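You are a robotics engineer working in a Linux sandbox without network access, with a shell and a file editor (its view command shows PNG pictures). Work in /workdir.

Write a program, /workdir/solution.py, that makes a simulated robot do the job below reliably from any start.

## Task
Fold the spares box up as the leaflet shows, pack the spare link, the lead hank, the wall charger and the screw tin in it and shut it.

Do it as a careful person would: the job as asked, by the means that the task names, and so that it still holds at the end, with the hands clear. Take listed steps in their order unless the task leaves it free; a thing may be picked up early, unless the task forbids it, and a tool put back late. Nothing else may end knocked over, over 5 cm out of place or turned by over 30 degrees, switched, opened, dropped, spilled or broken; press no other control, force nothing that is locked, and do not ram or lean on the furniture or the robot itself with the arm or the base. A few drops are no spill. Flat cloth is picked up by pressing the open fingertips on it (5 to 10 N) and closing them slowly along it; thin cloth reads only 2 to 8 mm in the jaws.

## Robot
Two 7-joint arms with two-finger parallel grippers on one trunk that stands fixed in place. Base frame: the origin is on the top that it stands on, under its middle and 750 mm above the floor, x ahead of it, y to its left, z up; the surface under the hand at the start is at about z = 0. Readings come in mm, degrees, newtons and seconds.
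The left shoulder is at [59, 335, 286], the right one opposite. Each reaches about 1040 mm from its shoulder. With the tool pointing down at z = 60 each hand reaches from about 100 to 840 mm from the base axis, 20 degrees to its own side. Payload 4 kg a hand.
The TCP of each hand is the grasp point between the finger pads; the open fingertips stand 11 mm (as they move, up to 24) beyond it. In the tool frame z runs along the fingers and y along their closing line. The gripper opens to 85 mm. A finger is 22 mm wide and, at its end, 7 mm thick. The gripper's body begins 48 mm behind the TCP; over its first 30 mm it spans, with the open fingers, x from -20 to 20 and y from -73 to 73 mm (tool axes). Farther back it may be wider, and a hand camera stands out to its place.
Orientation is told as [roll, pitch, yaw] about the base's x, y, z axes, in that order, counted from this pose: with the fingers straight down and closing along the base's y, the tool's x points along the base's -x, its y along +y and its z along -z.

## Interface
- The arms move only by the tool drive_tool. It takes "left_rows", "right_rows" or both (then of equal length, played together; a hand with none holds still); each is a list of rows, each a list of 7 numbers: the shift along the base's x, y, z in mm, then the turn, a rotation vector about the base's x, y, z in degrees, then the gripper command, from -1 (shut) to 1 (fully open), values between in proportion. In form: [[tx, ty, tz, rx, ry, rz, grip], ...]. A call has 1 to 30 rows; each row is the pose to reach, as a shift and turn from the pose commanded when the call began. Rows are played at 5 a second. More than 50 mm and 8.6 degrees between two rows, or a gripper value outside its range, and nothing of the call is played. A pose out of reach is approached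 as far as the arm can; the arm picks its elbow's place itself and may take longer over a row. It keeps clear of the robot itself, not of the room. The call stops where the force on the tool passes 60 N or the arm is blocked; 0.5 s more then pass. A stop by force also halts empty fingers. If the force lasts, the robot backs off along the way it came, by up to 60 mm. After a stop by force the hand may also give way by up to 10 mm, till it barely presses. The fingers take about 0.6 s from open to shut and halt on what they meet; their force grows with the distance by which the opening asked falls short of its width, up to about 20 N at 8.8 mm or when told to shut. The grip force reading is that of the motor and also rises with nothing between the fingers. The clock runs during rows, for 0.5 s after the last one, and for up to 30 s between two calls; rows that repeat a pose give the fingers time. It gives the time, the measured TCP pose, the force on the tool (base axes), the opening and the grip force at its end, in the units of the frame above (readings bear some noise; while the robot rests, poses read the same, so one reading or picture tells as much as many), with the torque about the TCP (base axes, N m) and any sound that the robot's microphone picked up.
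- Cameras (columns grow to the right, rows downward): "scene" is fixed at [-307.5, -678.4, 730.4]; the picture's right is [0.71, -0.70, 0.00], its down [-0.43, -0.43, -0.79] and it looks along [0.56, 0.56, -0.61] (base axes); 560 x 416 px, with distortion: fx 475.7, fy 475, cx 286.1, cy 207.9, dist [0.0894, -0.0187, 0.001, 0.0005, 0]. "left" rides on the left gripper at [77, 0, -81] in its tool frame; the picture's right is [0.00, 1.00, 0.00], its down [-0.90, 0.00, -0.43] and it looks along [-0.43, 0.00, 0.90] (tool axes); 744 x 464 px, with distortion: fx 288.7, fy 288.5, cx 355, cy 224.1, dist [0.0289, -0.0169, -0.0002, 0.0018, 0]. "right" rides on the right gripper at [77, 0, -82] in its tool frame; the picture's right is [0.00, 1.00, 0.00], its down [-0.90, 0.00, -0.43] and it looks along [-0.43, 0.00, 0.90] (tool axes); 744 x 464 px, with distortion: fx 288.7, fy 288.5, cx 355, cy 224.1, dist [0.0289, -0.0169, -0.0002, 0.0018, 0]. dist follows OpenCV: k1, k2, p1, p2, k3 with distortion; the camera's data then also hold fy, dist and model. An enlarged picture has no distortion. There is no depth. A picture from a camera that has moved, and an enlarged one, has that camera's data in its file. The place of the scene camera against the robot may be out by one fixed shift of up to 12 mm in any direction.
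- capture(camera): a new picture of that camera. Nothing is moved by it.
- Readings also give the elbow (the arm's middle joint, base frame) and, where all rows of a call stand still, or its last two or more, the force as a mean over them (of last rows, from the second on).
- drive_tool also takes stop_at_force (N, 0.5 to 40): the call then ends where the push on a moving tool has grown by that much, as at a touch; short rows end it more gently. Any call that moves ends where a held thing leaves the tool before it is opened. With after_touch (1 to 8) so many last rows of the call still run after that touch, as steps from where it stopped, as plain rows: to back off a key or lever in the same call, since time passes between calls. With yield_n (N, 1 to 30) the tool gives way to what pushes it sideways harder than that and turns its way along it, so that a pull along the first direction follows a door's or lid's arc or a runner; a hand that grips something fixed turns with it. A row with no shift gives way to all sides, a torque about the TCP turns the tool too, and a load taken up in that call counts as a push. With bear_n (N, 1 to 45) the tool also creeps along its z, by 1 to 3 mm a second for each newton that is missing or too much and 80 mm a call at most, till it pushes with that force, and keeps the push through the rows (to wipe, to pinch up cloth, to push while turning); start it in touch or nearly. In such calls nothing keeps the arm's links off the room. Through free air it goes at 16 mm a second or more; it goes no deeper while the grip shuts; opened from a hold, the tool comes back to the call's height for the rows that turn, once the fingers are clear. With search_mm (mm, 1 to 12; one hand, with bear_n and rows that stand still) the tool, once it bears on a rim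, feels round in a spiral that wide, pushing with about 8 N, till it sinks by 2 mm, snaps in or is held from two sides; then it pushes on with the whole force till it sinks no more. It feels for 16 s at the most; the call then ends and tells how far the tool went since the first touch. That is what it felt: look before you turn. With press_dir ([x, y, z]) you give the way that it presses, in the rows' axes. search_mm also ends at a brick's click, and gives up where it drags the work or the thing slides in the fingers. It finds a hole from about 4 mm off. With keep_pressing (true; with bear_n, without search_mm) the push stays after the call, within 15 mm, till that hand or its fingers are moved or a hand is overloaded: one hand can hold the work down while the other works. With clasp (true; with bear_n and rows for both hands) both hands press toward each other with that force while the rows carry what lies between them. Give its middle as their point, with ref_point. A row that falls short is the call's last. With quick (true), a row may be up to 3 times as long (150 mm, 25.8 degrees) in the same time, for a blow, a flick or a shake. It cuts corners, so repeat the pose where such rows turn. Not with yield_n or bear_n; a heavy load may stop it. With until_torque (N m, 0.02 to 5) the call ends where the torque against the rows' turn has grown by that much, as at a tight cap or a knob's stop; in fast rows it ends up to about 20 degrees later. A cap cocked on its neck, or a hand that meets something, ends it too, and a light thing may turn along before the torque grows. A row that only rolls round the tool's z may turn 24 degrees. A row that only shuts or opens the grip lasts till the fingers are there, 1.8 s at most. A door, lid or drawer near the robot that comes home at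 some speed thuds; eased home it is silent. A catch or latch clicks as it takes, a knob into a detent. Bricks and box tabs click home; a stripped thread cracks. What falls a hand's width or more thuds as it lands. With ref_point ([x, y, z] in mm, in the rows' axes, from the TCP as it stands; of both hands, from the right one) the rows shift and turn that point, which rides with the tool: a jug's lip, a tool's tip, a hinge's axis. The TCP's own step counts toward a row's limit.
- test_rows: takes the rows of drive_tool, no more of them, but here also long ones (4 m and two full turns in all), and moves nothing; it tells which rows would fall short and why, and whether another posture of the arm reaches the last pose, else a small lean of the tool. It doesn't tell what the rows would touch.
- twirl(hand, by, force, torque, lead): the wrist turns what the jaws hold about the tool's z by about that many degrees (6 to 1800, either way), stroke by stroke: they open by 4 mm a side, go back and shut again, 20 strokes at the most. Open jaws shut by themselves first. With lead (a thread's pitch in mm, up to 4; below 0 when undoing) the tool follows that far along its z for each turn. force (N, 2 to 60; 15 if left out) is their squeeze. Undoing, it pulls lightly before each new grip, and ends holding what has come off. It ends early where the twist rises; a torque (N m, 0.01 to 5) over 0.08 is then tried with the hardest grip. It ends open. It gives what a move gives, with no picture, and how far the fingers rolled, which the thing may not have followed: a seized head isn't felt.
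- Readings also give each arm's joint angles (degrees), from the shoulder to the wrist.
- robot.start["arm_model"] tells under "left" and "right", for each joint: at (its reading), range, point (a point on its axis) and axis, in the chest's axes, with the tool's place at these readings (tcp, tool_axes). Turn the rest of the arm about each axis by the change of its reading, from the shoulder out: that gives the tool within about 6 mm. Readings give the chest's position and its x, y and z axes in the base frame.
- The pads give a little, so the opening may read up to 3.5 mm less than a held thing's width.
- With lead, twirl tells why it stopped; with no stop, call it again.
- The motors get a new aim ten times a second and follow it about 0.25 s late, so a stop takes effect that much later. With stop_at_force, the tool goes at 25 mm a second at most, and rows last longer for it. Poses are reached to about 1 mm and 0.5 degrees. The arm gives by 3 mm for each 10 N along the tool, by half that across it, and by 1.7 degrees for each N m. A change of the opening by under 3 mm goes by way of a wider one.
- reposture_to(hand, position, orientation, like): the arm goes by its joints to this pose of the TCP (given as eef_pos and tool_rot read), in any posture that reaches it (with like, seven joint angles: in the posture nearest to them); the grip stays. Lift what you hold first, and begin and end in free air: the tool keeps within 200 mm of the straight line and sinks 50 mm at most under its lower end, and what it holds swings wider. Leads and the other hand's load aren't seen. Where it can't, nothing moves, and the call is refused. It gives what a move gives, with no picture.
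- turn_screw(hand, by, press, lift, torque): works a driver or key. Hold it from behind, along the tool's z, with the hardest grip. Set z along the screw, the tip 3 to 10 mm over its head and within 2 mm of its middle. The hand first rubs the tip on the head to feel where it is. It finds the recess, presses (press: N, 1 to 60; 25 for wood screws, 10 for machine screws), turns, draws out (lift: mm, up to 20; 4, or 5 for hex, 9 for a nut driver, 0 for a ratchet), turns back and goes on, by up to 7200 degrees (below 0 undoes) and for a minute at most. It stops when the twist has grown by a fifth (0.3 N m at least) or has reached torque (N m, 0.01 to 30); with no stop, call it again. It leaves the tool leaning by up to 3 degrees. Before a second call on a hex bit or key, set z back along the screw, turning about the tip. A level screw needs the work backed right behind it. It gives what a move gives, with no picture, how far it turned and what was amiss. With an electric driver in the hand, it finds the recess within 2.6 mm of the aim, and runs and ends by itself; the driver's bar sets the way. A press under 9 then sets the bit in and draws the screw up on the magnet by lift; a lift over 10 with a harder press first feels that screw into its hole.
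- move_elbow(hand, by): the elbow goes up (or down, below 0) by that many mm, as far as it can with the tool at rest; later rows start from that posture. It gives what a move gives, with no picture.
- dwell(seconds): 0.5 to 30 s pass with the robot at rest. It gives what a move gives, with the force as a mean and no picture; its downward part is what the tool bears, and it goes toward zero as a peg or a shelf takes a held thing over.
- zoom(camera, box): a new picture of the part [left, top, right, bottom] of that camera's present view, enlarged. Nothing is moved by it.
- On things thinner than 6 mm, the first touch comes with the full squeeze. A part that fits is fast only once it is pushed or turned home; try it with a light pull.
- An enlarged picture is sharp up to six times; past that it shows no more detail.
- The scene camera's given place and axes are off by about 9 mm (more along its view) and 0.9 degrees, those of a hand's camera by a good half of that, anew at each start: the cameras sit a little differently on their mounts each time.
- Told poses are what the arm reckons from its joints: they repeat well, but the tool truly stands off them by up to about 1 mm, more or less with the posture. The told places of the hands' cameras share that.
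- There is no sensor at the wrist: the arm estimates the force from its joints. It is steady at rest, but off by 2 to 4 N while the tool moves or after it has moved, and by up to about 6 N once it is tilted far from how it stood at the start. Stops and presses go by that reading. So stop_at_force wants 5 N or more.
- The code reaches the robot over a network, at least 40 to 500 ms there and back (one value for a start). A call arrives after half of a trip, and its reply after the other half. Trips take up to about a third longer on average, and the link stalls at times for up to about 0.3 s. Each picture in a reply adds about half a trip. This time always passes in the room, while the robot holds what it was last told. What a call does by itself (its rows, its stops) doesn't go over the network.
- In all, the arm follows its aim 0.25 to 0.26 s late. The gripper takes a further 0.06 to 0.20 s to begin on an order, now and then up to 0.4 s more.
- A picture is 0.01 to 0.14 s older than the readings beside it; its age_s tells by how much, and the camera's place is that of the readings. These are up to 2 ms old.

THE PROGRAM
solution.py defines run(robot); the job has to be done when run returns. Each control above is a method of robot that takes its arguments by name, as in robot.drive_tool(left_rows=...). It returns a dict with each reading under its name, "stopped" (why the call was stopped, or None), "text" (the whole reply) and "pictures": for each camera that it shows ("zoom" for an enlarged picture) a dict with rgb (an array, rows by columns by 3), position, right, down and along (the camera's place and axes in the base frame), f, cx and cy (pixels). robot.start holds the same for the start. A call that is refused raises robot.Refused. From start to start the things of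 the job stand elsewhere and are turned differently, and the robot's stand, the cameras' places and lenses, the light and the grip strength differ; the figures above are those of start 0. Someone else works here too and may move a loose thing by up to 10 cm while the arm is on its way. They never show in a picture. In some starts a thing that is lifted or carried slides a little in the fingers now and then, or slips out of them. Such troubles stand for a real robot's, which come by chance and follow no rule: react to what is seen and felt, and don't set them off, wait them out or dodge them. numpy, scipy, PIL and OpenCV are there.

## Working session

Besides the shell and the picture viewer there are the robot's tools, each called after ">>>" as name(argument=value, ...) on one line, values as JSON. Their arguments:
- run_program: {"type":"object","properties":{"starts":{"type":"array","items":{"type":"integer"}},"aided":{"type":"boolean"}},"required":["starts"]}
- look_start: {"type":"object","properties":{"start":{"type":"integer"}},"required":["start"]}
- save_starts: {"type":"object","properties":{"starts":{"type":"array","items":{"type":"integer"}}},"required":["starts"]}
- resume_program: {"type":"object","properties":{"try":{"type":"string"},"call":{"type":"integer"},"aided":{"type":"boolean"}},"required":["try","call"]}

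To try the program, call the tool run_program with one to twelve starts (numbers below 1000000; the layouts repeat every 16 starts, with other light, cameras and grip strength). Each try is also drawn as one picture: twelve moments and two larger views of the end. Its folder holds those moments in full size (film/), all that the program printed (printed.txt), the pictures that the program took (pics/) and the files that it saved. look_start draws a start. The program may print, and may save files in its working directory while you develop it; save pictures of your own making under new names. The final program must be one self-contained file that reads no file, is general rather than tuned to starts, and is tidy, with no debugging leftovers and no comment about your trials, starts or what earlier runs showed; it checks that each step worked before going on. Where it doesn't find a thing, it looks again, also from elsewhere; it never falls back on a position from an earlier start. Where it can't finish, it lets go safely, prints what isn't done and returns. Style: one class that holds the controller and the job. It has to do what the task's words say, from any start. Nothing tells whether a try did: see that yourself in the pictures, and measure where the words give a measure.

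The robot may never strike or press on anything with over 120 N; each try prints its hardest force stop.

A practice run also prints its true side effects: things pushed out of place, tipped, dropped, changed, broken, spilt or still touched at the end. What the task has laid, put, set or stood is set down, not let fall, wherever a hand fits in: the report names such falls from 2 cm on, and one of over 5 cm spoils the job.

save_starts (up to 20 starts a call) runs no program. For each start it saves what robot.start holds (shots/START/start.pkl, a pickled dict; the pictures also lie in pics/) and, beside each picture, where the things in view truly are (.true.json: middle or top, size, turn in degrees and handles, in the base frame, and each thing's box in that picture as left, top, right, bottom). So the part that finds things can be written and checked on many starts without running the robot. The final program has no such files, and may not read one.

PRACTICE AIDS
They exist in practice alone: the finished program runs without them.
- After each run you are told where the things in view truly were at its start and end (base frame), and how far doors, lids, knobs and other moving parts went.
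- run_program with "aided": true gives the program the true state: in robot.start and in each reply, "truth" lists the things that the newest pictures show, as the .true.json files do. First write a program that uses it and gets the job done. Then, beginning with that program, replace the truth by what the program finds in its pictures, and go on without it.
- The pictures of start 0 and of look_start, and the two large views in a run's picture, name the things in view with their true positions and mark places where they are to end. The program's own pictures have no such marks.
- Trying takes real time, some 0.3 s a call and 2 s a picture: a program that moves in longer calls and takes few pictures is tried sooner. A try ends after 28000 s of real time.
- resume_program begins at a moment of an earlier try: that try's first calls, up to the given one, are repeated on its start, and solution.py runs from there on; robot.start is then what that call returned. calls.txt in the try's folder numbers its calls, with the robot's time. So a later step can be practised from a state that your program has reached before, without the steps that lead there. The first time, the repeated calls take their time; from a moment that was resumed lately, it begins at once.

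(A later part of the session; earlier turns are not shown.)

```bash
cd /workdir && cat src/d_ops.py src/e_things.py src/g_job.py
```

```text
    # ------------------------------------------------------------------ the strokes of each fold

    @staticmethod
    def across(crease, out, camera):
        """A maker of poses whose outer pad (or inner one) is x outside a crease and z above the table."""
        out = np.array(out, float)
        yaw = np.degrees(np.arctan2(out[1], out[0])) + 90 * camera

        def at(x, z, opening=60, lean=4.8, pad=1):
            return tip_pose([*(crease + x * out), z], yaw, lean * out, opening, pad * out)
        return at

    @staticmethod
    def prise(at, width, bite):
        """Strokes that press a pad on a panel's edge and take it up by friction, half way."""
        return [[at(width + 6, z) for z in (9, 3, -0.8, -0.8)] + [at(width + x, -0.8 + min(x, 0) / 15) for x in np.linspace(3, -bite, 7)],
                [at((width - bite) * cos(a), (width - 3) * sin(a) - 0.8 - bite / 15) for a in (4, 10, 17, 24, 31, 38, 45)]]

    def panel_work(self, creases, out, width, r, most, bite, spots):
        """Prise a panel up, get under it and bend it far over, so that it springs back to upright."""
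        ways = []
        for (rank, crease), camera in itertools.product(enumerate(creases), (1, -1)):
            at = self.across(crease, out, camera)

            def over(a):
                push = np.interp(a, (most - 25, most), (0, 7))
                return at(r * cos(a) + 1.5 * sin(a), 1.5 + r * sin(a) - 1.5 * cos(a) - push, 46)

            ways.append((rank, [
                *self.prise(at, width, bite),
                [at(0.8 * width, 0.45 * width), at(width + 4, 8), at(width + 5, 3, 46), at(width + 5, 2, 46)],
                [at(width * cos(a) - 2, max(2, width * sin(a) - 11), 46) for a in range(20, 81, 10)] + [at(1.5, r - 2, 46)],
                [*map(over, np.linspace(100, most - 28, 4)), *[over(most - a) for a in (20, 13, 6, 0, 0, 0)]],
                [*map(over, np.linspace(most - 15, 90, 5)), at(12, r, 46), at(14, r + 22, 46)]]))
        return Work(ways, holds_at(spots), [])

    def side_work(self, side, attempt=0):
        return self.panel_work([(u, side * SIDE) for u in (45, 20, -20, -45)], (0, side), WALL, 33, 168, 14 + 3 * attempt,
                               [(u, -side * 50, CARD) for u in (-20, 0, 20)])

    def wing_work(self, side, attempt):
        return self.panel_work([(u, side * WING) for u in (176, 160)], (0, side), WING_WIDTH, 21, 170, 15 + 3 * attempt,
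                               [(u, -side * 50, CARD) for u in (165, 185)])

    def flap_work(self, attempt):
        return self.panel_work([(END + WALL + LID, v) for v in (30, -30, 50, -50)], (1, 0), FLAP_WIDTH, 22.5, 175, 24 + 2 * attempt,
                               [(160, v, CARD) for v in (-50, -25, 0, 25, 50)])

    def ear_work(self, side, end):
        """Sweep an ear round; a back one right up to the side, so that it stays square.

        The pad starts low and rises as it goes: else the side tips in and the ear digs into the card."""
        most = 160 if end > 0 else 120
        start = self.angles[ear_name(side, end)] - 16
        keys = np.array([(-62, 25, 41, 8), (-30, 28, 22, 8), (0, 40, 1, 9), (30, 39, -15, 14), (60, 28, -27, 20), (90, 13, -32, 24)])
        ways = []
        for tilt, yaw in itertools.product(((0, 3), (0, -3), (0, -8), (9, -6), (-9, -6), (14, -9), (-14, -9)), (0, 180)):
            def at(along, out, z, opening):
                return tip_pose([end * (EAR + along), side * (99 + out), z], yaw, (tilt[0], side * tilt[1]), opening, (0, side))

            def pad(a):
                return at(*[np.interp(a, keys[:, 0], keys[:, k]) for k in (1, 2, 3)], 36)

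            def shut(a):
                return at(35 * cos(a), 1 - 35 * sin(a), 24, 0)

            ways.append((0.4 * abs(tilt[0]) - 0.5 * tilt[1], [
                [*map(pad, np.linspace(start, 90, 11)), *map(shut, (68, 68, *np.linspace(80, most, 6)))],
                [*map(shut, range(most, 34, -20))]]))
        return Work(ways, holds_at([(u, -side * v, CARD) for u in (0, 25, -25) for v in (45, 62)]), [])

    def front_work(self, strokes):
        ways = [(0, strokes(self.across((-END, side * v), (-1, 0), camera)))
                for v, side, camera in itertools.product((35, 12, 55), (1, -1), (1, -1))]
        return Work(ways, holds_at([(u, v, CARD) for u in (0, 18) for v in (0, -25, 25, -55, 55)]), [])

    def curl_work(self, attempt):
        """Fold the inner wall flat onto the front wall, so that it springs back to a right angle.

        Pushing along the inner wall as it rises makes its own crease give way, not the wall top's."""
        def strokes(at):
            return [self.prise(at, FRONT_WIDTH, 15)[0],
                    [at(*p) for p in ((64.5, 1), (64, 4), (63.5, 8))],
                    [at(x, z, 60, lean) for x, z, lean in ((62.5, 11, 4), (61, 15, 2))],
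                    [at(x, z, 60, lean) for x, z, lean in ((59, 18, 0), (56, 21, -3))],
                    [at(x, z, 60, lean) for x, z, lean in ((53, 24, -6), (50, 26, -9))],
                    [at(x, z, 60, lean) for x, z, lean in ((46, 27, -12), (42, 27, -14))],
                    [at(x, z, 60, lean) for x, z, lean in ((58, 24, -7), (74, 16, 0), (82, 10, 0))],
                    [at(*p, 60, 0) for p in ((72, 10), (66, 13), (61, 18), (56, 24), (51, 27))],
                    [at(*p, 60, 0) for p in ((46, 28), (40, 27), (34, 25))],
                    [at(*p, 60, 0) for p in ((29, 22), (25, 18), (22, 13))],
                    [at(*p, 60, 0) for p in ((20, 9), (19, 6))],
                    [at(*p, 60, 0) for p in ((21, 15), (28, 30), (42, 34), (56, 34))]]
        return self.front_work(strokes)

    def roll_work(self, attempt):
        """Raise the front wall, roll the inner wall over the ears and pinch the two together."""
        def strokes(at):
            return [[at(54, 20), at(54, 5), at(54, -0.8), *self.prise(at, 44, 11)[0][3:]],
                    self.prise(at, 44, 11)[1],
                    [at(x, z, 60, lean) for x, z, lean in ((20, 28, 7), (15, 31, 9), (11, 33, 11), (8, 35, 13), (4, 37, 15),
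                                                           (1, 38, 17), (-2, 39, 18), (-5, 40, 19))],
                    [at(-5, 40, opening, 19) for opening in (55, 50, 46, 41, 37, 33, 33)],
                    [at(*p) for p in ((-2, 37, 33, 18), (0, 34, 33, 17), (1, 32, 33, 13), (2, 31, 33, 8))],
                    [at(*p) for p in ((2, 30, 33, 3), (2, 27, 33, 0), (2, 24, 33, 0), (2, 21, 30, 0))],
                    [at(*p, 0) for p in ((2, 18, 27), (2, 15, 23), (2, 13, 19), (2, 12, 16))],
                    [at(2, 12, 12, 0), at(1, 12, 8, 0)],
                    [at(-4.5, 12, 0, 0)] * 3]
        return self.front_work(strokes)._replace(then=self.press_tabs)

    def press_tabs(self, hand, presser):
        """While one hand pinches the front wall, the other presses on its top till the tabs click."""
        u, v = from_base(self.measured(hand), self.box)
        side = SIGN[presser] * np.sign(cos(self.box[2]))
        poses = placed(presser, np.array([tip_pose([u - 1, side * far, RIM], yaw, (0, side * lean))
                                          for far in (50, 70, 82) for yaw in range(0, 360, 90) for lean in (0, 7, 14, -7)]), self.box)
        rooms = np.minimum(self.room(presser, poses), gaps(hand_balls(poses), self.arm_balls(hand)))
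        press = poses[np.argmax(np.minimum(rooms, 14) - 0.4 * np.hypot(poses[:, 4], poses[:, 5]))]
        self.travel(presser, changed(press, z=press[2] + 12))
        self.heard = ''
        self.go(presser, [changed(press, z=press[2] + dz) for dz in (4, 0, -4, -8)])
        pinch = self.aim[hand]
        for _ in range(3):
            if self.heard.count('click') < 2:
                self.go(hand, [changed(pinch, opening=self.state[hand + '_gripper_width'] + 3)] * 2)
                self.go(hand, [pinch, pinch, changed(pinch, z=pinch[2] - 4)])
        if self.heard.count('click') < 2:
            self.go(hand, [changed(pinch, opening=26)] * 2)
            raise Trouble('the tabs have not clicked')
        top = placed(hand, tip_pose([u, v, RIM], pinch[3] - self.box[2]), self.box)
        self.go(hand, [changed(pinch, opening=24)] * 2 + [changed(top, z=top[2] + 10, opening=w) for w in (24, 0, 0)])
        self.go(hand, [changed(top, z=top[2] + dz) for dz in (3, -2, -6, -9, -9, 0, 10)])

    def shut_work(self, attempt):
        """Take the lid up by its edge and over, hold it back so that the flap goes in, and press it home."""
        def on_lid(slope, wall, r=LID):
            """A point on the outside of the lid, as (x, z) from the back crease."""
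            return np.array([WALL * cos(wall) + r * cos(slope) + 1.5 * sin(slope),
                             1.5 + WALL * sin(wall) + r * sin(slope) - 1.5 * cos(slope)])

        def natural(slope):
            return np.interp(slope, (0, 104, 145, 180), (0, 60, 79, 90))

        slope = self.angles['back wall'] + self.angles['lid']
        x, z = on_lid(slope, self.angles['back wall'])
        ways = []
        for v, camera in itertools.product((40, -40), (1, -1)):
            at = self.across((END, v), (1, 0), camera)

            def lifting(a):
                bite, below = np.interp(a, (20, 50), (10, 0)), np.interp(a, (22, 55), (0, 14))
                return at(*(on_lid(a, natural(a)) - [bite, below]), 60, np.interp(a, (50, 90), (4.8, 0)))

            def closing(a, wall, r, opening, lean=0, push=0):
                return at(*(on_lid(a, wall, r) - [0, push]), opening, lean)

            if z < 25:
                start = [at(162.5 + dx, dz) for dx, dz in ((11, 12), (11, 1), (5, 1), (0, 1), (-5, 1), (-10, 1))]
                start += map(lifting, (2, 4, 6, 9, 12, 16, 20, 25))
            else:
                start = [at(x + 14, z - 14, 60, 0)]
            ways.append((0, [
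                start + [lifting(a) for a in range(30, 91, 6) if a > slope],
                [closing(a, natural(a), 109, 50) for a in range(96, 145, 6)],
                [closing(*p) for p in ((149, 79, 104, 46), (153, 79, 98, 43), (157, 79, 93, 40))],
                [closing(*p) for p in ((160, 79, 90, 37), (163, 79, 90, 37))],
                [closing(*p) for p in ((165, 79, 90, 37), (167, 80, 90, 37))],
                [closing(*p) for p in ((169, 81, 90, 37), (171, 83, 90, 37))],
                [closing(*p) for p in ((173, 85, 90, 37, 2), (175, 87, 91, 37, 5))],
                [closing(*p) for p in ((177, 89, 94, 37, 8), (179, 90, 97, 37, 10))],
                [closing(180, 90, 100, 37, 10, push) for push in (2, 5, 7, 7)],
                [closing(180, 90, 100, 37, 10, push) for push in (3, 0, -3, -6, -12, -25)]]))
        edge = [on_lid(a, natural(a)) + reach * np.array([-sin(a), cos(a)]) for a in range(90, 166, 8) for reach in (0, 26)]
        swept = [(END + x, v, z, 0) for x, z in edge for v in np.linspace(-85, 85, 18)]
        spots = [(-END, side * v, RIM) for side in (1, -1) for v in (80, 60)]
        return Work(ways, holds_at(spots, range(0, 360, 90), (0, -6)), [swept])

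    # ------------------------------------------------------------------ carrying the things

    def plan_carry(self, name, goals):
        """The best (hand, poses, width) to take a thing to one of the goals (x, y, angle, z), or None."""
        length, width, height = THINGS[name][0]
        start = self.things[name]
        others = [thing_balls(other, pose) for other, pose in self.things.items() if other != name]
        near, tall = [*others, self.box_balls(0)], self.box_balls(CARRY_Z - 2)
        if length == width:
            grips = [(0, a, width) for a in range(0, 360, 30)]
        else:
            grips = [(u, a, width) for a in (0, 180) for u in ((0, 14, -14) if length > 80 else (0,))]
        leans = [*[(a, 0) for a in (0, 10, -10, 20, -20, 26, -26, 32, -32)], (0, 7), (0, -7), *itertools.product((12, -12), (12, -12))]
        options = []
        for hand, (u, a, span), lean in itertools.product(HANDS, grips, leans):
            grip = tip_pose([u, 0, height / 4 + 0.4 * abs(lean[1]) + 0.1 * abs(lean[0])], a, spin(lean, a), span)
            take = placed(hand, grip, start)
            room = self.clearance(hand, [changed(take, opening=span + 16, z=z) for z in (take[2], 140)], near)
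            cost = 0.3 * abs(lean[0]) + 0.7 * abs(lean[1]) + 0.3 * abs(u) + 0.01 * np.linalg.norm(self.home(hand)[:2] - take[:2])
            if room > -4:
                options.append((min(room, 12) - cost, cost, room, hand, grip, take, span, a))
        best, top = None, -np.inf
        for bound, cost, room, hand, grip, take, span, a in sorted(options, key=lambda option: -option[0]):
            for goal, flip in itertools.product(goals, (0, 180)):
                if bound <= top:
                    return best
                end = np.array([*goal[:2], goal[2] + flip - (a if length == width else 0)])
                put = placed(hand, grip, end) + [0, 0, goal[3] - 1, 0, 0, 0, 0]
                up, over = (changed(pose, z=take[2] + CARRY_Z) for pose in (take, put))
                beside = to_base([from_base(put, self.box)[0], np.sign(from_base(take, self.box)[1]) * 165], self.box)
                ways = [[up, over]] + [[up, changed(pose, x=beside[0], y=beside[1]), over] for pose in (over, up)]
                for way in ways:
                    path = in_steps(up, way, 25)
                    for pose in path:       # the lean turns with the hand, so that the thing stays level
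                        pose[4:6] = spin(take[4:6], pose[3] - take[3])
                    load = np.vstack([thing_balls(name, (*pose[:2], start[2] + pose[3] - take[3]), CARRY_Z) for pose in path])
                    least = min(room, self.clearance(hand, [*path, put], [tall]), gaps(load, tall),
                                self.clearance(hand, [changed(put, opening=span + 10)], others) + 6,
                                self.free_room(load))
                    score = min(least, 12) - cost - 0.01 * abs(put[3] - take[3]) - 0.5 * (len(way) - 2)
                    if least > -4 and score > top:
                        best, top = (hand, np.array([take, *path, put]), span), score
        return best

    def carry(self, name, goals):
        """Take a thing and set it down at one of the goals, or else where it can be taken anew."""
        for _ in range(4):
            plan = self.plan_carry(name, goals) or self.plan_carry(name, self.free_spots(name, [self.box]))
            if plan is None:
                raise Trouble(f'no hand can carry the {name}')
            hand, path, span = plan
            self.make_way(hand, path)
            self.travel(hand, changed(path[0], z=120, opening=span + 16))
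            before = self.things[name]
            self.see_thing(name, hand)
            if np.linalg.norm(self.things[name][:2] - before[:2]) < 2 and abs(wrap(self.things[name][2] - before[2], 180)) < 4:
                break
        else:
            raise Trouble(f'the {name} does not stay where it was seen')
        take = changed(path[0], opening=span + 16)
        self.go(hand, [changed(take, z=take[2] + 26)])
        if self.go(hand, [take], stop_at_force=15):
            raise Trouble(f'a finger has met something beside the {name}')
        path[:, 6] = 0
        self.go(hand, [path[0]] * 4)
        held = self.state[hand + '_gripper_width']
        if not 0.6 * span < held < span + 6:
            self.go(hand, [take] * 3)
            raise Trouble(f'the hand has missed the {name}')
        self.load = hand
        self.go(hand, path[1:-1], 25, carrying=True)
        if abs(self.state[hand + '_gripper_width'] - held) > 6:
            raise Slipped(f'the {name} has slipped')
        self.go(hand, [changed(path[-1], z=path[-1, 2] + 24)], carrying=True)
        self.set_down(hand, path[-1, 2])
        self.things[name] = np.array([*path[-1, :2], self.things[name][2] + path[-1, 3] - path[0, 3]])
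        self.go_home(hand)

    def set_down(self, hand, z):
        """Lower what the hand holds until it stands, then let go of it."""
        self.go(hand, [changed(self.aim[hand], z=z)], carrying=True, stop_at_force=10)
        self.load = None
        self.go(hand, [changed(self.aim[hand], opening=min(self.state[hand + '_gripper_width'] + 11, 85))] * 3)

    def free_spots(self, name, boxes):
        """Places on the table for a thing, nearest first, that leave room for the box at these poses."""
        card = np.vstack([to_base(self.footprint(), box) for box in (*boxes, self.box)])
        taken = np.vstack([np.column_stack([card, np.full((len(card), 2), (10, 0))]),
                           *[thing_balls(*item) for item in self.things.items()]])
        spots = []
        for spot in itertools.product(range(150, int(min(self.edge_x, self.wall_x)) - 70, 25), range(-300, 301, 15), (0, 90), [0]):
            body = thing_balls(name, spot)
            if gaps(body, taken) > 35 and np.abs(body[:, 1] - boxes[-1][1]).min() > 200 and self.box_room(body[:, :2], np.zeros(3)) > 60:
                spots.append(spot)
        return sorted(spots, key=lambda spot: np.linalg.norm(self.things[name][:2] - spot[:2]))[:16]

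    def clear_table(self, boxes, balls=None):
        """Lay aside what is in the way of the box at these poses, or of the fingers. True if there was any."""
        card = np.vstack([to_base(self.footprint(), box) for box in boxes])
        zone = np.column_stack([card, np.full((len(card), 2), (10, 0))])
        for name, pose in self.things.items():
            body = thing_balls(name, pose)
            if name not in self.packed and (gaps(body, zone) < 3 or (balls is not None and gaps(body, balls) < 0)):
                self.carry(name, self.free_spots(name, boxes))
                return True
        return False

    # ------------------------------------------------------------------ the job

    def back_off(self):
        """After trouble: put down what is held, free the fingers and take both hands away."""
        if self.load and self.state[self.load + '_gripper_width'] > 1:
            try:
                self.set_down(self.load, 10)
            except Slipped:
                pass
        self.load = None
        for hand in sorted(HANDS, key=lambda hand: -self.aim[hand][6]):
            if self.aim[hand][2] < 100:
                self.go(hand, [changed(self.aim[hand], z=self.aim[hand][2] + 8)])
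        for hand in sorted(HANDS, key=lambda hand: -self.aim[hand][6]):
            self.go_home(hand)

    def until(self, what, done, act, tries=4):
        """Look, and act until the look shows that the step is done."""
        for attempt in range(tries + 1):
            if done():
                return
            if attempt == tries:
                raise Trouble(f'could not {what}')
            try:
                act(attempt)
            except Trouble as trouble:
                print(f'While trying to {what}: {trouble}.')
                self.back_off()

    def stage(self, x, facing=0):
        """The box pose to start from when a place for some work is sought."""
        y = 28.0
        if self.leaflet is not None and self.leaflet[0] > 0:
            near = np.abs(self.leaflet[1]) - LEAFLET[1] / 2
            y = -np.sign(self.leaflet[1]) * max(y, 180 - near)
        return np.array([min(x, self.wall_x - 268), y, facing], float)

    def fold(self, name, least, work, wanted):
        def act(attempt):
            try:
                self.perform(work(attempt), wanted)
            finally:
                self.unsure.add(name)

        def done():
            self.see_box()
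            return self.angles[name] >= least

        self.until(f'fold the {name}', done, act)

    def fold_tray(self):
        facing = 0 if abs(wrap(self.box[2])) < 90 else 180
        wanted = self.stage(222, facing)
        sides = {'left': 1, 'right': -1}
        order = sorted(sides, key=lambda name: not self.cast(self.choices(self.side_work(sides[name])), self.box, 2))
        for name in order:
            self.fold(f'{name} side', 76, lambda attempt: self.side_work(sides[name], attempt), wanted)
        for name in order[::-1]:
            self.fold(f'{name} back ear', 80, lambda _: self.ear_work(sides[name], 1), wanted)
            self.fold(f'{name} front ear', 60, lambda _: self.ear_work(sides[name], -1), wanted)
        self.fold('inner wall', 55, self.curl_work, wanted)
        self.fold('front wall', 85, self.roll_work, wanted)

    def fold_lid(self):
        wanted = self.stage(min(160, self.edge_x - 205))
        for name, side in (('left', 1), ('right', -1)):
            self.fold(f'{name} lid wing', 78, lambda attempt: self.wing_work(side, attempt), wanted)
        self.fold('lid flap', 72, self.flap_work, wanted)

    def pack(self):
        for name, (_, place) in THINGS.items():
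            def done():
                self.see_box()
                self.see_things()
                return self.is_packed(name)

            def act(_):
                self.carry(name, [(*to_base(place[:2], self.box), self.box[2] + place[2], CARD)])

            self.until(f'pack the {name}', done, act, 6)
            self.packed.append(name)

    def is_packed(self, name):
        u, v = from_base(self.things[name], self.box)
        place = THINGS[name][1]
        return np.hypot(u - place[0], v - place[1]) < 12

    def shut(self):
        self.fold('lid', 85, self.shut_work, self.stage(175))

    def do(self):
        self.survey()
        self.fold_tray()
        self.fold_lid()
        self.pack()
        self.shut()
```

```bash
cd /workdir && cat src/z_dev.py src/t4.py fake.py dev/base.py dev/shots.py; ls runs | tail -20; ls shots | head -40
```

```text
import builtins, time
def print(*a):
    with open('log.txt','a') as f: builtins.print(*a,file=f)
np.set_printoptions(suppress=True,precision=1,linewidth=200)
SHORT={'left side':'SL','right side':'SR','left front ear':'eLF','right front ear':'eRF','left back ear':'eLB','right back ear':'eRB','front wall':'h1','wall top':'h2','inner wall':'h3','back wall':'BW','lid':'lid','lid flap':'flap','left lid wing':'WL','right lid wing':'WR'}
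class Dev(BoxJob):
    verbose=True
    def __init__(s,robot):
        s.calls=0; super().__init__(Counter(robot,s)); s.truth={}; s.last={}; s.note(s.state); s.infold=False
    def resume(s,yaws,openings=(0,0)):
        for h,y,w in zip(HANDS,yaws,openings): s.aim[h][3]=y; s.aim[h]=s.measured(h); s.aim[h][6]=w
    def note(s,r):
        s.now=set()
        for t in r.get('truth') or []: n=t['name'].replace('spares box ',''); s.truth[n]=t; s.now.add(n)
    def true_box(s):
        L={'spares box':(0,0),'back wall':(66.6,0),'front wall':(-66.6,0),'left side':(0,96.45),'right side':(0,-96.45)}
        for n,q,par in (('lid',(104.5,0),['back wall']),('lid flap',(227.5,0),['back wall','lid'])):
            if all(k in s.truth and abs(s.truth[k]['now'])<2 for k in par): L[n]=q
        ks=[k for k in L if k in s.now]
        if len(ks)<2: return None
        A=np.array([L[k] for k in ks],float); P=np.array([s.truth[k].get('pivot',s.truth[k]['centre'])[:2] for k in ks])
        a=np.degrees(np.angle((((P-P.mean(0))@[1,1j])*np.conj((A-A.mean(0))@[1,1j])).sum()))
        return np.array([*(P.mean(0)-spin(A.mean(0),a)),a])
    def go(s,hand,poses,step=35.,carrying=False,**o):
        n=len(s.heard)
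        try: return super().go(hand,poses,step,carrying,**o)
        finally:
            r=s.state; s.note(r)
            a={SHORT[k]:s.truth[k]['now'] for k in s.now if k in SHORT}
            ch=' '.join('%s=%.0f'%(k,v) for k,v in sorted(a.items()) if abs(v-s.last.get(k,0))>1.9 and not s.last.__setitem__(k,v))
            b=s.true_box()
            if b is not None and not np.allclose(s.last.get('box',0),b,atol=1.5): s.last['box']=b; ch+=' box'+str(b)
            m=s.measured(hand); B=s.box if s.box is not None else np.zeros(3)
            g=lambda v:'('+','.join('%.0f'%x for x in v)+')'
            F=np.array(r[hand+'_wrist_force']); e=m[:3]-s.aim[hand][:3]
            if s.verbose and (m[2]<240 or ch or r['stopped']): print('%4.0f %s p%s e%s F%s w%.0f g%.0f'%(r['time'],hand[0],g([*from_base(m,B),m[2]]),g([*spin(e[:2],-B[2]),e[2]]),g([*spin(F[:2],-B[2]),F[2]]),r[hand+'_gripper_width'],r[hand+'_grip_force']),(r['stopped'] or '')[:70],s.heard[n:],'>>',ch)
    def swing(s,hand,pose):
        t=s.state['time']; a=s.aim[hand]
        try: ok=super().swing(hand,pose)
        except Trouble: print(s.state['text']); raise
        s.note(s.state)
        print('%4.0f %s swing'%(s.state['time'],hand[0]),ok,a[:4],'->',pose[:6],'dt %.1f'%(s.state['time']-t),'e',(s.measured(hand)-pose)[:6],'dq',(s.state[hand+'_joint angles']-posture(hand,pose)).round())
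        return ok
    def back_off(s):
        print(s.state['text']); super().back_off()
    def set_up(s,work,wanted):
        t=time.process_time(); c=super().set_up(work,wanted)
        print('  cast',c[0],'start',c[1][0][0],'hold',c[2],'box',s.box,'cpu %.1f'%(time.process_time()-t)); return c
    def move_box(s,goal):
        print('  move box',s.box,'->',goal); return super().move_box(goal)
    def snap(s,p=(0,0,20),r=160):
        cam=s.robot.capture(camera='scene')['pictures']['scene']; d=to_base(p,s.box)-cam['position']
        u,v=[cam['f']*(d@cam[k])/(d@cam['along'])+cam[c] for k,c in (('right','cx'),('down','cy'))]
        s.robot.zoom(camera='scene',box=[int(max(u-r*.7,0)),int(max(v-r*.6,0)),int(u+r*.7),int(v+r*.4)])
    def until(s,what,*a):
        print('==',what,'call',s.calls); return super().until(what,*a)
    def plan_carry(s,name,goals):
        t=time.process_time(); p=super().plan_carry(name,goals)
        print('  carry',name,s.things[name],p and (p[0],p[1][0],p[1][-1]),'cpu %.1f'%(time.process_time()-t)); return p
class Counter:
    def __init__(s,robot,owner): s.r=robot; s.o=owner; s.start=robot.start; s.Refused=robot.Refused
    def __getattr__(s,n):
        f=getattr(s.r,n)
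        def g(*a,**k):
            s.o.calls+=1
            try: return f(*a,**k)
            except s.Refused as e: print('REFUSED',n,e); raise
        return g
import pickle
class Aided(Dev):
    nshot=0
    def mount_cam(s,hand):
        st=s.robot.start; p=st['pictures'][hand]
        R=lambda r: Rotation.from_euler('xyz',r[hand+'_tool_rot'],degrees=True).as_matrix()
        M=R(s.state)@R(st).T
        return np.array(s.state[hand+'_eef_pos'])+M@(np.array(p['position'])-st[hand+'_eef_pos']), np.array([M@p[k] for k in ('right','down','along')]), p
    def shot(s,kind,hand,points=None):
        if points is None: r=s.robot.capture(camera=hand); pic=r['pictures'][hand]
        else:
            pos,ax,p=s.mount_cam(hand); d=(points-pos)@ax.T; uv=d[:,:2]/np.maximum(d[:,2:],20)*p['f']+[p['cx'],p['cy']]
            lo=np.maximum(uv.min(0)-20,0); hi=np.minimum(uv.max(0)+20,[744,464])
            r=s.robot.zoom(camera=hand,box=[int(v) for v in (*lo,*hi)]); pic=r['pictures']['zoom']
        s.note(r); s.take(); pic=dict(pic); pic['rgb']=cv2.imencode('.png',pic['rgb'])[1]
        st={k:v for k,v in s.state.items() if k not in('pictures','truth')}
        pickle.dump(dict(kind=kind,hand=hand,pic=pic,state=st,aim=dict(s.aim),truth=dict(s.truth),now=set(s.now),box=s.box,angles=dict(s.angles),things=dict(s.things),leaflet=s.leaflet,unsure=set(s.unsure),call=s.calls),open('shot_%03d.pkl'%s.nshot,'wb')); s.nshot+=1
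    def take(s):
        b=s.true_box()
        if b is not None: s.box=b
        for k in CREASES:
            if k in s.truth: s.angles[k]=s.truth[k]['now']
        for k in THINGS:
            if k in s.now or (k in s.truth and k not in s.things): s.things[k]=np.array([*s.truth[k]['centre'][:2],s.truth[k]['yaw']])
        t=s.truth.get('box leaflet')
        if t: s.leaflet=np.array([*t['centre'][:2],t['yaw']+90])
    def corners(s): return to_base(np.vstack(panels(s.angles)),s.box)
    def rest(s,h): s.go(h,[s.aim[h]])
    def survey(s):
        s.take()
        for h in HANDS:
            if s.aim[h][2]<330: s.go(h,[changed(s.aim[h],z=330)])
        s.go_home()
        for h in HANDS: s.shot('home',h)
        if abs(s.box[2])<90: s.wall_x=490
        else: s.edge_x=337
        for h in HANDS:
            s.shot('flat',h,s.corners())
            for place in ((230,110,310,180,0,0,0),(230,60,310,270,0,0,0)):
                s.travel(h,s.home(h,place)); s.shot('cal',h)
            s.go_home(h)
        print('survey',s.box,s.leaflet,s.things)
    def see_box(s):
        s.go_home()
        if s.unsure or s.state is not getattr(s,'seen',None):
            for h in HANDS: s.shot('box',h,s.corners())
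            s.seen=s.state
        if s.unsure: print('  seen',{SHORT[k]:v for k,v in s.angles.items() if abs(v)>2})
        s.unsure=set()
    def check_box(s,h):
        b=s.box; s.shot('check',h)
        if np.abs(s.box-b).max()>5: raise Trouble('the box has moved')
        s.box=b
    def see_things(s):
        if s.state is not getattr(s,'seen2',None):
            for h in HANDS: s.shot('things',h)
            s.seen2=s.state
    def see_thing(s,name,hand):
        s.rest(hand); s.shot('thing '+name,hand)
def run(robot):
    c=Aided(robot); c.do(); c.snap((0,0,30),160)
import sys,json,glob,pickle,time,builtins,traceback
sys.path.insert(0,'/workdir')
import solution as S
from solution import *
print=builtins.print
S.print=builtins.print
from dev.arm import fk,track,LIM
POSE=json.load(open('/workdir/dev/true_pose.json'))
def layout(n):
    T={}
    for f in glob.glob(f'/workdir/shots/{n}/pics/*.true.json'):
        d=json.load(open(f)); d=d if isinstance(d,list) else d.get('things',d)
        for t in d: T[t['name']]=t
    th={k:np.array([*T[k]['centre'][:2],T[k]['yaw']],float) for k in THINGS if k in T}
    guess={0:('screw tin',(130,-215,0)),4:('screw tin',(150,-230,0)),7:('screw tin',(150,-220,0)),11:('screw tin',(200,-215,0)),14:('spare link',(200,-220,170))}
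    if n in guess: th[guess[n][0]]=np.array(guess[n][1],float)
    if n==4: th['wall charger']=np.array([40,-200,-80.])
    t=T.get('box leaflet'); lf=np.array([*t['centre'][:2],t['yaw']+90.]) if t else np.array([-200,400,0.])
    return np.array(POSE[str(n)]),th,lf
def elbow(hand,pose):
    s=np.array([59,335*SIGN[hand],286.]); w=wrists(pose); d=np.linalg.norm(w-s); e=(w-s)/d
    a=(421**2-315**2+d*d)/(2*d); h=np.sqrt(max(421**2-a*a,0)); up=np.array([0,0.3*SIGN[hand],1.]); up-=up@e*e
    return s+a*e+h*up/np.linalg.norm(up)
def links(hand,q):
    pt=fk(hand,q)[3]; return np.vstack([np.linspace(pt[1],pt[3],10),np.linspace(pt[3],pt[5],9)[1:]])
class R:
    Refused=KeyError
    def reposture_to(s,hand,position,orientation,like):
        c=s.c; q=track(hand,like,[c.target]*2)[-1][0]; q0=np.array(c.state[hand+'_joint angles']); c.nset+=1; c.calls+=1
        path=np.array([fk(hand,q0+(q-q0)*t)[0] for t in np.linspace(0,1,12)]); a,b=path[0],path[-1]
        t=np.clip((path-a)@(b-a)/max((b-a)@(b-a),1),0,1); dev=np.linalg.norm(path-a-t[:,None]*(b-a),axis=1).max(); sink=min(a[2],b[2])-path[:,2].min()
        o=links(OTHER[hand],c.state[OTHER[hand]+'_joint angles']); arms=min(np.linalg.norm(links(hand,q0+(q-q0)*t)[:,None]-o,axis=2).min() for t in np.linspace(0,1,8))
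        for k,v in (('dev',-dev),('sink',-sink),('arms',arms),('lim',np.minimum(q-LIM[:,0],LIM[:,1]-q)[[0,1,2,4,5,6]].min())):
            if v<c.worst.get(k,(1e9,))[0]: c.worst[k]=(round(v),c.stepname,hand,c.aim[hand].round(),c.target.round(),q0.round(),q.round())
        c.state[hand+'_joint angles']=q; c.state[hand+'_elbow']=links(hand,q)[9]; c.state['stopped']=None; return c.state
    def __init__(s,n): s.start=pickle.load(open(f'/workdir/shots/{n}/start.pkl','rb'))
EFFECT={'side':82,'lid wing':91,'lid flap':91,'back ear':90,'front ear':72,'inner wall':80}
class Fake(BoxJob):
    def __init__(s,n,verbose=True):
        super().__init__(R(n)); s.state=dict(s.state); s.box,s.things,s.leaflet=layout(n); s.rows_n=0; s.calls=0; s.v=verbose; s.ev=[]; s.width=3; s.robot.c=s; s.worst={}; s.stepname=''; s.nset=0
        if abs(wrap(s.box[2]))<90: s.wall_x=490
        else: s.edge_x=337
    def say(s,*a):
        if s.v: print('   ',*a)
    def measured(s,hand): return s.aim[hand].copy() if hasattr(s,'box') else super().measured(hand)
    def go(s,hand,poses,step=35.,carrying=False,**o):
        p=in_steps(s.aim[hand],poses,step); s.rows_n+=len(p); s.calls+=(len(p)+19)//20; s.aim[hand]=p[-1]
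        tr=track(hand,s.state[hand+'_joint angles'],p); q=tr[-1][0]; s.state[hand+'_joint angles']=q
        o=links(OTHER[hand],s.state[OTHER[hand]+'_joint angles'])
        for (qq,err),pose in zip(tr,p):
            L=links(hand,qq); m=np.minimum(qq-LIM[:,0],LIM[:,1]-qq); m[3]+=10
            for k,v in (('err',-err),('lim',m.min()),('post',np.hypot(L[:,0],L[:,1]).min()),('arms',np.linalg.norm(L[:,None]-o,axis=2).min()),('elbow z',L[9,2]),('j2',qq[1])):
                if v<s.worst.get(k,(1e9,))[0]: s.worst[k]=(round(v),s.stepname,hand,pose.round(),qq.round())
        s.state[hand+'_elbow']=links(hand,q)[9]; s.state[hand+'_gripper_width']=max(p[-1,6],s.width); s.heard+=' click click'
        return False
    def travel(s,hand,goal):
        try: super().travel(hand,goal)
        except Trouble:
            s.say('NO WAY',hand,s.aim[hand],goal,'other',s.aim[OTHER[hand]],s.room(hand,goal)); raise
    def swing(s,hand,pose): s.target=pose; return super().swing(hand,pose)
    def survey(s):
        s.go_home()
    def see_box(s): s.go_home()
    def check_box(s,h): pass
    def see_things(s): pass
    def see_thing(s,name,hand): s.width=THINGS[name][0][1]
    def move_box(s,goal):
        s.width=3; s.say('move',s.box,'->',goal); b=s.box.copy(); super().move_box(goal)
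        if not np.allclose(b,s.box): s.ev.append('move')
    def drag_box(s,goal): s.ev.append('drag'); super().drag_box(goal)
    def plan_carry(s,name,goals):
        t=time.time(); s.stepname=name; p=super().plan_carry(name,goals); s.ev.append(name.split()[1])
        s.say('carry',name,s.things[name],len(goals),p and (p[0],p[1][0],p[1][-1]),'%.1fs'%(time.time()-t)); return p
    def set_up(s,work,wanted):
        t=time.time(); c=super().set_up(work,wanted); s.say('cast',c[0],c[1][0][0],c[2],'%.1fs'%(time.time()-t)); return c
    def fold(s,name,least,work,wanted):
        s.say('==',name); s.stepname=name; s.perform(work(0),wanted)
        for k,v in EFFECT.items():
            if name.endswith(k): s.angles[name]=v
        if name.endswith('side'):
            for e in ('front','back'): s.angles[name.replace('side',e+' ear')]=-43
        if name=='front wall': s.angles.update({'front wall':89,'wall top':86,'inner wall':93,'left side':89,'right side':89,'left front ear':89,'right front ear':89})
        if name in('inner wall','front wall'): s.box=s.box+[*spin([7,0],s.box[2]),0]
        if name=='lid flap': s.box=s.box+[-5,0,0]
    def until(s,what,done,act,tries=4):
        for k in range(3):
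            act(0)
            if done(): return
        raise Trouble(what)
if __name__=='__main__':
    ns=[int(a) for a in sys.argv[1:] if a.isdigit()]
    for n in ns:
        c=Fake(n,'v' in sys.argv); t=time.time()
        try: c.do(); r='ok'
        except Trouble as e: r='TROUBLE %s'%e
        print(n,r,'calls',c.calls,'rows',c.rows_n,'cpu %.0f'%(time.time()-t),c.box,c.ev,'settles',c.nset,flush=True)
        for k,v in c.worst.items():
            if v[0]<dict(err=-1,lim=5,post=50,arms=112,dev=-180,sink=-30,j2=-15).get(k,450): print('      ',k,*v,flush=True)
import numpy as np, cv2, pickle, json
from scipy.spatial.transform import Rotation as Rot
R0 = np.diag([-1.0, 1.0, -1.0])
def rot_of(rpy):
    return Rot.from_euler('xyz', rpy, degrees=True).as_matrix() @ R0
def rv(v): return Rot.from_rotvec(np.radians(v)).as_matrix()
def project(cam, P):
    d = np.asarray(P, float) - cam['position']
    z = d @ np.asarray(cam['along']); z = np.maximum(z, 1e-3)
    x = d @ np.asarray(cam['right']) / z; y = d @ np.asarray(cam['down']) / z
    if cam.get('dist') is not None:
        k1,k2,p1,p2,k3 = cam['dist']
        r2 = np.minimum(x*x+y*y, 2.5)
        s = 1+r2*(k1+r2*(k2+r2*k3))
        x, y = x*s+2*p1*x*y+p2*(r2+2*x*x), y*s+p1*(r2+2*y*y)+2*p2*x*y
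    return np.stack([cam['f']*x+cam['cx'], cam.get('fy',cam['f'])*y+cam['cy']], -1)
def ortho(cam, origin, ex, ey, w, h, res):
    u,v = np.meshgrid(np.arange(int(w/res))*res, np.arange(int(h/res))*res)
    P = np.asarray(origin,float)+u[...,None]*np.asarray(ex,float)+v[...,None]*np.asarray(ey,float)
    uv = project(cam,P).astype(np.float32)
    return cv2.remap(cam['rgb'],uv[...,0],uv[...,1],cv2.INTER_CUBIC)
def loadpic(p):
    from PIL import Image
    c = json.load(open(p[:-4]+'.json')); 
    for k in ('position','right','down','along'): c[k]=np.array(c[k])
    c['rgb']=np.array(Image.open(p).convert('RGB')); return c
import pickle,glob,cv2,numpy as np
def load(f):
    d=pickle.load(open(f,'rb')); d['pic']['rgb']=cv2.imdecode(d['pic']['rgb'],1); d['file']=f
    for k in ('position','right','down','along'): d['pic'][k]=np.array(d['pic'][k],float)
    return d
def sheet(ims,cols,out='/tmp/o.png',scale=1):
    ims=[cv2.resize(i,(int(744*scale),int(464*scale)),interpolation=cv2.INTER_AREA) for i in ims]
    while len(ims)%cols: ims.append(ims[0]*0)
    cv2.imwrite(out,np.vstack([np.hstack(ims[i:i+cols]) for i in range(0,len(ims),cols)])[...,::-1])
047_start9
048_start9
049_start9
050_start9
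051_start9
052_start9
053_start9
054_start9
055_start9
056_start9
057_start9
058_start0
058_start2
059_start2
060_start0
061_start0
061_start1
061_start2
061_start5
062_start9
0
1
10
11
12
13
14
15
2
3
4
5
6
7
8
9
```

```bash
cd /workdir && ls pics start0/pics runs/057_start9 runs/057_start9/* | head -80; cat runs/057_start9/log.txt | cut -c1-200 | tail -150
```

```text
runs/057_start9/calls.txt
runs/057_start9/film.png
runs/057_start9/log.txt
runs/057_start9/printed.txt
runs/057_start9/solution.py

pics:

runs/057_start9:
calls.txt
film
film.png
log.txt
pics
printed.txt
solution.py

runs/057_start9/film:
00_125s.png
01_167s.png
02_211s.png
03_268s.png
04_337s.png
05_416s.png
06_442s.png
07_478s.png
08_524s.png
09_603s.png
10_700s.png
11_752s.png

runs/057_start9/pics:
197_left.json
197_left.png
232_scene.json
232_scene.png
233_zoom.json
233_zoom.png
234_scene.json
234_scene.png
236_left.json
236_left.png
238_scene.json
238_scene.png
251_scene.json
251_scene.png
252_scene.json
252_scene.png
265_scene.json
265_scene.png
266_scene.json
266_scene.png
272_scene.json
272_scene.png
288_scene.json
288_scene.png
289_scene.json
289_scene.png
306_scene.json
306_scene.png
323_scene.json
323_scene.png
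340_scene.json
340_scene.png
356_scene.json
356_scene.png

start0/pics:
000_left.json
000_left.png
000_right.json
000_right.png
000_scene.json
000_scene.png
 360 l p(49,1,330) e(-1,0,0) F(-1,0,1) w0 g30   >> SL=83 SR=84 eLB=91 eLF=77 eRB=90 eRF=71 h3=80 box[230.6  29.4  -1.4]
  cast left start [-92.3  35.   41.4 270.   -4.8   0.   60. ] hold [ 24.6  -3.3  26.  180.   16.   -8.    0. ] box [230.6  29.4  -1.4] cpu 2.5
 372 r p(24,-2,36) e(-0,1,-0) F(-1,-1,0) w0 g32   >> 
 374 r p(24,-3,28) e(-1,0,16) F(-3,-9,40) w0 g30   >> 
 383 l p(-92,35,42) e(0,0,1) F(0,0,1) w60 g0   >> 
 386 l p(-80,37,21) e(-8,2,1) F(-17,-0,4) w63 g9   >> h3=84 box[232.6  30.6  -2.1]
 388 l p(-68,38,49) e(-6,3,0) F(-11,4,1) w62 g6   >> SR=80 eRF=74 h1=40 h2=3 box[235.4  31.8  -2.6]
 391 l p(-41,35,66) e(-2,0,-1) F(-9,-0,-5) w61 g3   >> eLF=100 eRF=97 h1=92 h3=80
 394 l p(-54,36,67) e(-1,1,-0) F(-3,0,-1) w34 g1   >> SL=81 eLF=90 eRF=90 box[239.2  31.6  -3. ]
 396 l p(-55,36,57) e(1,1,1) F(0,2,4) w33 g1   >> h1=84 h3=110
 398 l p(-52,35,45) e(1,0,1) F(2,0,5) w30 g1   >> SL=84 SR=84 h1=90 h2=7 h3=129
 400 l p(-55,35,40) e(6,0,4) F(10,3,10) w20 g15   >> h2=29 h3=126
 402 l p(-58,35,37) e(5,-0,1) F(11,2,4) w13 g19   >> SL=86 SR=86 h2=46 h3=124
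 403 l p(-59,35,36) e(3,-0,-0) F(8,1,1) w9 g35   >> h2=56
 410 r p(-61,-76,76) e(-1,-0,-1) F(-1,-1,0) w0 g32   >> h3=121 box[236.4  33.   -1.6]
 412 r p(-60,-76,69) e(-0,-0,12) F(-4,-8,40) w0 g30   >> h2=59
 413 l p(-61,35,36) e(1,0,-0) F(3,1,1) w12 g1   >> h2=69 h3=105
 414 l p(-62,36,36) e(-0,1,4) F(1,2,16) w9 g40   >> h3=110
 416 l p(-62,35,36) e(-0,0,-0) F(1,-1,1) w12 g0  heard: click, click >> SL=88 SR=88 h2=80 h3=99
 418 l p(-62,36,36) e(-0,1,3) F(-1,0,11) w9 g40   >> 
 419 l p(-62,36,36) e(0,1,-0) F(0,-1,1) w16 g0   >> h2=82
 420 r p(-60,-76,75) e(-0,-1,-1) F(-1,-2,-1) w0 g32   >> 
 422 l p(-62,35,81) e(0,0,-0) F(1,-1,-1) w26 g0   >> 
  seen {'h1': 89.3, 'h2': 81.3, 'h3': 97.5, 'SL': 88.6, 'eLF': 89.5, 'eLB': 90.8, 'SR': 88.6, 'eRF': 89.5, 'eRB': 89.7}
calls 38
== fold the left lid wing call 38
  cast left start [176.   97.7  30.4   0.    0.    4.8  60. ] hold [185.  -53.4  26.9 315.    0.   -8.    0. ] box [235.9  33.6  -1.2] cpu 0.3
 452 r p(185,-53,36) e(-0,0,-1) F(-0,0,-0) w0 g32   >> 
 454 r p(185,-53,27) e(-0,-0,14) F(-7,-5,31) w0 g30   >> 
 457 l p(176,98,31) e(-0,0,0) F(1,-1,0) w60 g0   >> 
 460 l p(177,90,19) e(1,14,-0) F(0,21,6) w63 g12   >> 
 462 l p(176,83,38) e(0,10,0) F(-1,17,6) w62 g9   >> WL=38 box[236.4  29.7  -0.8]
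 463 l p(176,104,25) e(0,1,-1) F(0,-1,1) w46 g0   >> WL=16
 466 l p(177,75,43) e(1,2,1) F(1,5,2) w47 g2   >> WL=82
 468 l p(177,51,27) e(1,1,4) F(-0,2,11) w47 g2   >> WL=172
 470 l p(177,85,68) e(1,-0,1) F(1,-0,0) w46 g0   >> WL=91
  seen {'h1': 89.3, 'h2': 81.2, 'h3': 97.5, 'SL': 88.6, 'eLF': 89.5, 'eLB': 90.8, 'WL': 90.8, 'SR': 88.6, 'eRF': 89.5, 'eRB': 89.7}
== fold the right lid wing call 51
  cast right start [160.  -97.7  30.4   0.    0.   -4.8  60. ] hold [165.   53.4  26.9  45.    0.    8.    0. ] box [236.4  29.7  -0.8] cpu 0.3
 481 l p(165,53,37) e(-0,0,-0) F(-1,-0,1) w0 g32   >> 
 483 l p(165,53,26) e(0,0,13) F(-6,5,31) w0 g30   >> 
 486 r p(160,-98,29) e(-0,-0,-1) F(-0,-1,0) w61 g0   >> 
 490 r p(160,-90,20) e(0,-13,0) F(-1,-23,8) w64 g13   >> 
 492 r p(159,-84,35) e(-1,-11,-2) F(-1,-19,3) w63 g10   >> WR=30 box[236.7  32.6  -1.2]
 494 r p(160,-104,26) e(-0,-0,0) F(-1,-0,-0) w46 g0   >> WR=11
 496 r p(160,-74,42) e(0,-2,-0) F(-0,-6,1) w47 g2   >> WR=81
 499 r p(160,-51,28) e(0,-0,5) F(-2,-2,12) w47 g3   >> WR=172
 501 r p(160,-86,66) e(-0,-1,-0) F(-0,0,0) w46 g0   >> WR=91
  seen {'h1': 89.3, 'h2': 81.2, 'h3': 97.5, 'SL': 88.6, 'eLF': 89.5, 'eLB': 90.7, 'WL': 90.8, 'SR': 88.6, 'eRF': 89.5, 'eRB': 89.7, 'WR': 91.3}
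== fold the lid flap call 64
  move box [236.6  32.4  -1.4] -> [160.  28.   0.]
 513 l p(34,-99,36) e(-1,0,-1) F(1,-1,1) w36 g0   >> 
 515 l p(36,-97,36) e(1,-0,-0) F(1,-1,1) w3 g34   >> 
 519 l p(-39,-102,36) e(0,-0,-0) F(1,-0,0) w3 g35   >>  box[160.3  27.1  -0.1]
 520 l p(35,-99,36) e(0,0,-0) F(0,0,-0) w36 g0   >> 
  cast left start [234.9  30.   30.4 -90.    4.8   0.   60. ] hold [156.7 -53.3  26.7   0.   -8.   -8.    0. ] box [160.4  27.3  -0.2] cpu 1.3
 528 r p(156,-53,36) e(-1,0,-1) F(-1,-1,0) w0 g32   >> 
 529 r p(157,-54,27) e(-0,-0,15) F(-5,-8,36) w0 g30   >> 
 543 l p(235,30,30) e(0,0,0) F(0,-1,2) w60 g0   >> 
 546 l p(220,36,22) e(15,6,2) F(23,7,0) w63 g11   >>  box[155.5  21.4   2.7]
 548 l p(213,35,41) e(10,5,3) F(14,7,3) w62 g8   >> flap=42 box[153.5  18.9   3.7]
 549 l p(241,31,25) e(0,1,-0) F(0,0,1) w46 g0   >> flap=17
 552 l p(213,29,47) e(5,-1,3) F(8,-1,2) w47 g4   >> flap=68
 554 l p(188,29,27) e(4,-1,5) F(4,-0,11) w47 g3   >> flap=172
 556 l p(221,31,68) e(0,1,0) F(-0,0,-0) w46 g0   >> flap=91
  seen {'h1': 89.3, 'h2': 81.1, 'h3': 97.7, 'flap': 91.0, 'SL': 88.6, 'eLF': 89.5, 'eLB': 90.7, 'WL': 90.8, 'SR': 90.0, 'eRF': 89.5, 'eRB': 89.6, 'WR': 91.2}
== fold the back wall call 86
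  cast right start [211.8 -55.   33.4  90.    4.8   0.   60. ] hold [-23.4  50.   26.9 135.   -8.    0.    0. ] box [155.   18.3   3.7] cpu 0.2
 576 l p(-23,51,37) e(0,1,-0) F(1,-0,0) w0 g33   >>  box[155.2  18.2   3.5]
 578 l p(-23,50,27) e(1,-0,14) F(1,5,46) w0 g30   >> 
 589 r p(211,-55,33) e(-0,-0,-1) F(0,-1,-1) w60 g0   >> 
 591 r p(198,-56,23) e(7,-1,1) F(10,-2,-1) w62 g6   >> 
 593 r p(176,-56,99) e(1,-1,-1) F(2,-2,-1) w60 g2   >> BW=18 lid=15
 596 r p(31,-55,172) e(-0,-0,-1) F(1,-2,1) w60 g1   >> BW=56 flap=89 lid=48
 599 r p(178,-55,116) e(0,-0,-0) F(1,-1,0) w60 g0   >> BW=22 lid=20
  seen {'h1': 89.3, 'h2': 80.9, 'h3': 97.9, 'BW': 22.3, 'lid': 19.9, 'flap': 88.5, 'SL': 88.6, 'eLF': 89.5, 'eLB': 90.7, 'WL': 90.7, 'SR': 89.9, 'eRF': 89.5, 'eRB': 89.6, 'WR': 91.2}
  cast right start [211.8 -55.   33.4  90.    4.8   0.   60. ] hold [-23.4  50.   26.9 135.   -8.    0.    0. ] box [154.4  17.    3.3] cpu 0.3
 622 l p(-23,51,36) e(0,1,-1) F(0,-0,1) w0 g32   >> 
 624 l p(-23,50,27) e(1,-0,14) F(1,5,46) w0 g30   >> 
 634 r p(211,-56,33) e(-1,-1,-1) F(-0,-1,0) w60 g0   >> BW=1 flap=93 lid=9 box[154.2  16.4   3. ]
 636 r p(197,-56,23) e(6,-1,1) F(11,-2,2) w62 g5   >> lid=3
 639 r p(175,-56,98) e(-0,-1,-1) F(1,-0,-2) w60 g0   >> BW=16 lid=18
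 642 r p(31,-55,172) e(-0,0,-1) F(1,0,1) w60 g1   >> BW=60 lid=42
 644 r p(178,-56,116) e(-0,-1,-1) F(-0,-1,0) w60 g0   >> BW=24 lid=17
  seen {'h1': 89.3, 'h2': 80.7, 'h3': 98.0, 'BW': 23.8, 'lid': 16.9, 'flap': 91.1, 'SL': 88.5, 'eLF': 89.5, 'eLB': 90.7, 'WL': 90.7, 'SR': 89.9, 'eRF': 89.5, 'eRB': 89.6, 'WR': 91.2}
  cast right start [211.8 -55.   33.4  90.    4.8   0.   60. ] hold [-23.4  50.   26.9 135.   -8.    0.    0. ] box [153.9  15.6   3. ] cpu 0.3
 668 l p(-23,51,36) e(0,1,-0) F(1,1,2) w0 g33   >> 
 669 l p(-23,50,27) e(0,-0,14) F(2,5,46) w0 g30   >> 
 680 r p(211,-56,32) e(-1,-1,-2) F(-1,-1,0) w60 g0   >> BW=2 lid=7 box[153.6  14.9   2.7]
 682 r p(197,-55,23) e(6,-0,1) F(10,-2,0) w62 g6   >> BW=0 lid=3
 685 r p(174,-55,99) e(-1,-0,-1) F(-1,-1,-1) w60 g0   >> BW=17 lid=18
 688 r p(31,-56,172) e(-0,-1,-1) F(1,-1,0) w60 g1   >> BW=61 lid=41
 690 r p(177,-55,116) e(-1,-0,-1) F(-1,-1,-1) w60 g0   >> BW=25 lid=17
  seen {'h1': 89.3, 'h2': 80.6, 'h3': 98.1, 'BW': 24.5, 'lid': 16.5, 'flap': 91.1, 'SL': 88.5, 'eLF': 89.5, 'eLB': 90.6, 'WL': 90.7, 'SR': 89.9, 'eRF': 89.5, 'eRB': 89.5, 'WR': 91.2}
  cast right start [211.8 -55.   33.4  90.    4.8   0.   60. ] hold [-23.4  50.   26.9 135.   -8.    0.    0. ] box [153.4  14.2   2.6] cpu 0.3
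 714 l p(-23,51,37) e(0,1,0) F(1,1,1) w0 g32   >> 
 715 l p(-23,50,27) e(1,0,14) F(2,5,46) w0 g30   >> 
 726 r p(211,-55,33) e(-1,0,-1) F(0,-0,-1) w60 g0   >> BW=2 lid=6
 728 r p(197,-56,23) e(6,-1,1) F(10,-1,0) w62 g5   >> BW=0 lid=3
 730 r p(174,-55,98) e(-1,-0,-1) F(-0,-0,-2) w60 g0   >> BW=17 lid=18
 733 r p(31,-55,172) e(-0,-0,-1) F(0,0,-0) w60 g0   >> BW=62 lid=40 box[152.7  13.4   2.2]
 736 r p(178,-55,116) e(0,-0,-1) F(-1,-2,-1) w60 g0   >> BW=25 lid=16
 745 r p(162,-312,329) e(-1,0,-1) F(0,0,-1) w0 g32   >> h2=80
  seen {'h1': 89.3, 'h2': 80.5, 'h3': 98.2, 'BW': 24.9, 'lid': 16.1, 'flap': 91.1, 'SL': 88.5, 'eLF': 89.5, 'eLB': 90.6, 'WL': 90.7, 'SR': 89.9, 'eRF': 89.5, 'eRB': 89.5, 'WR': 91.1}
```

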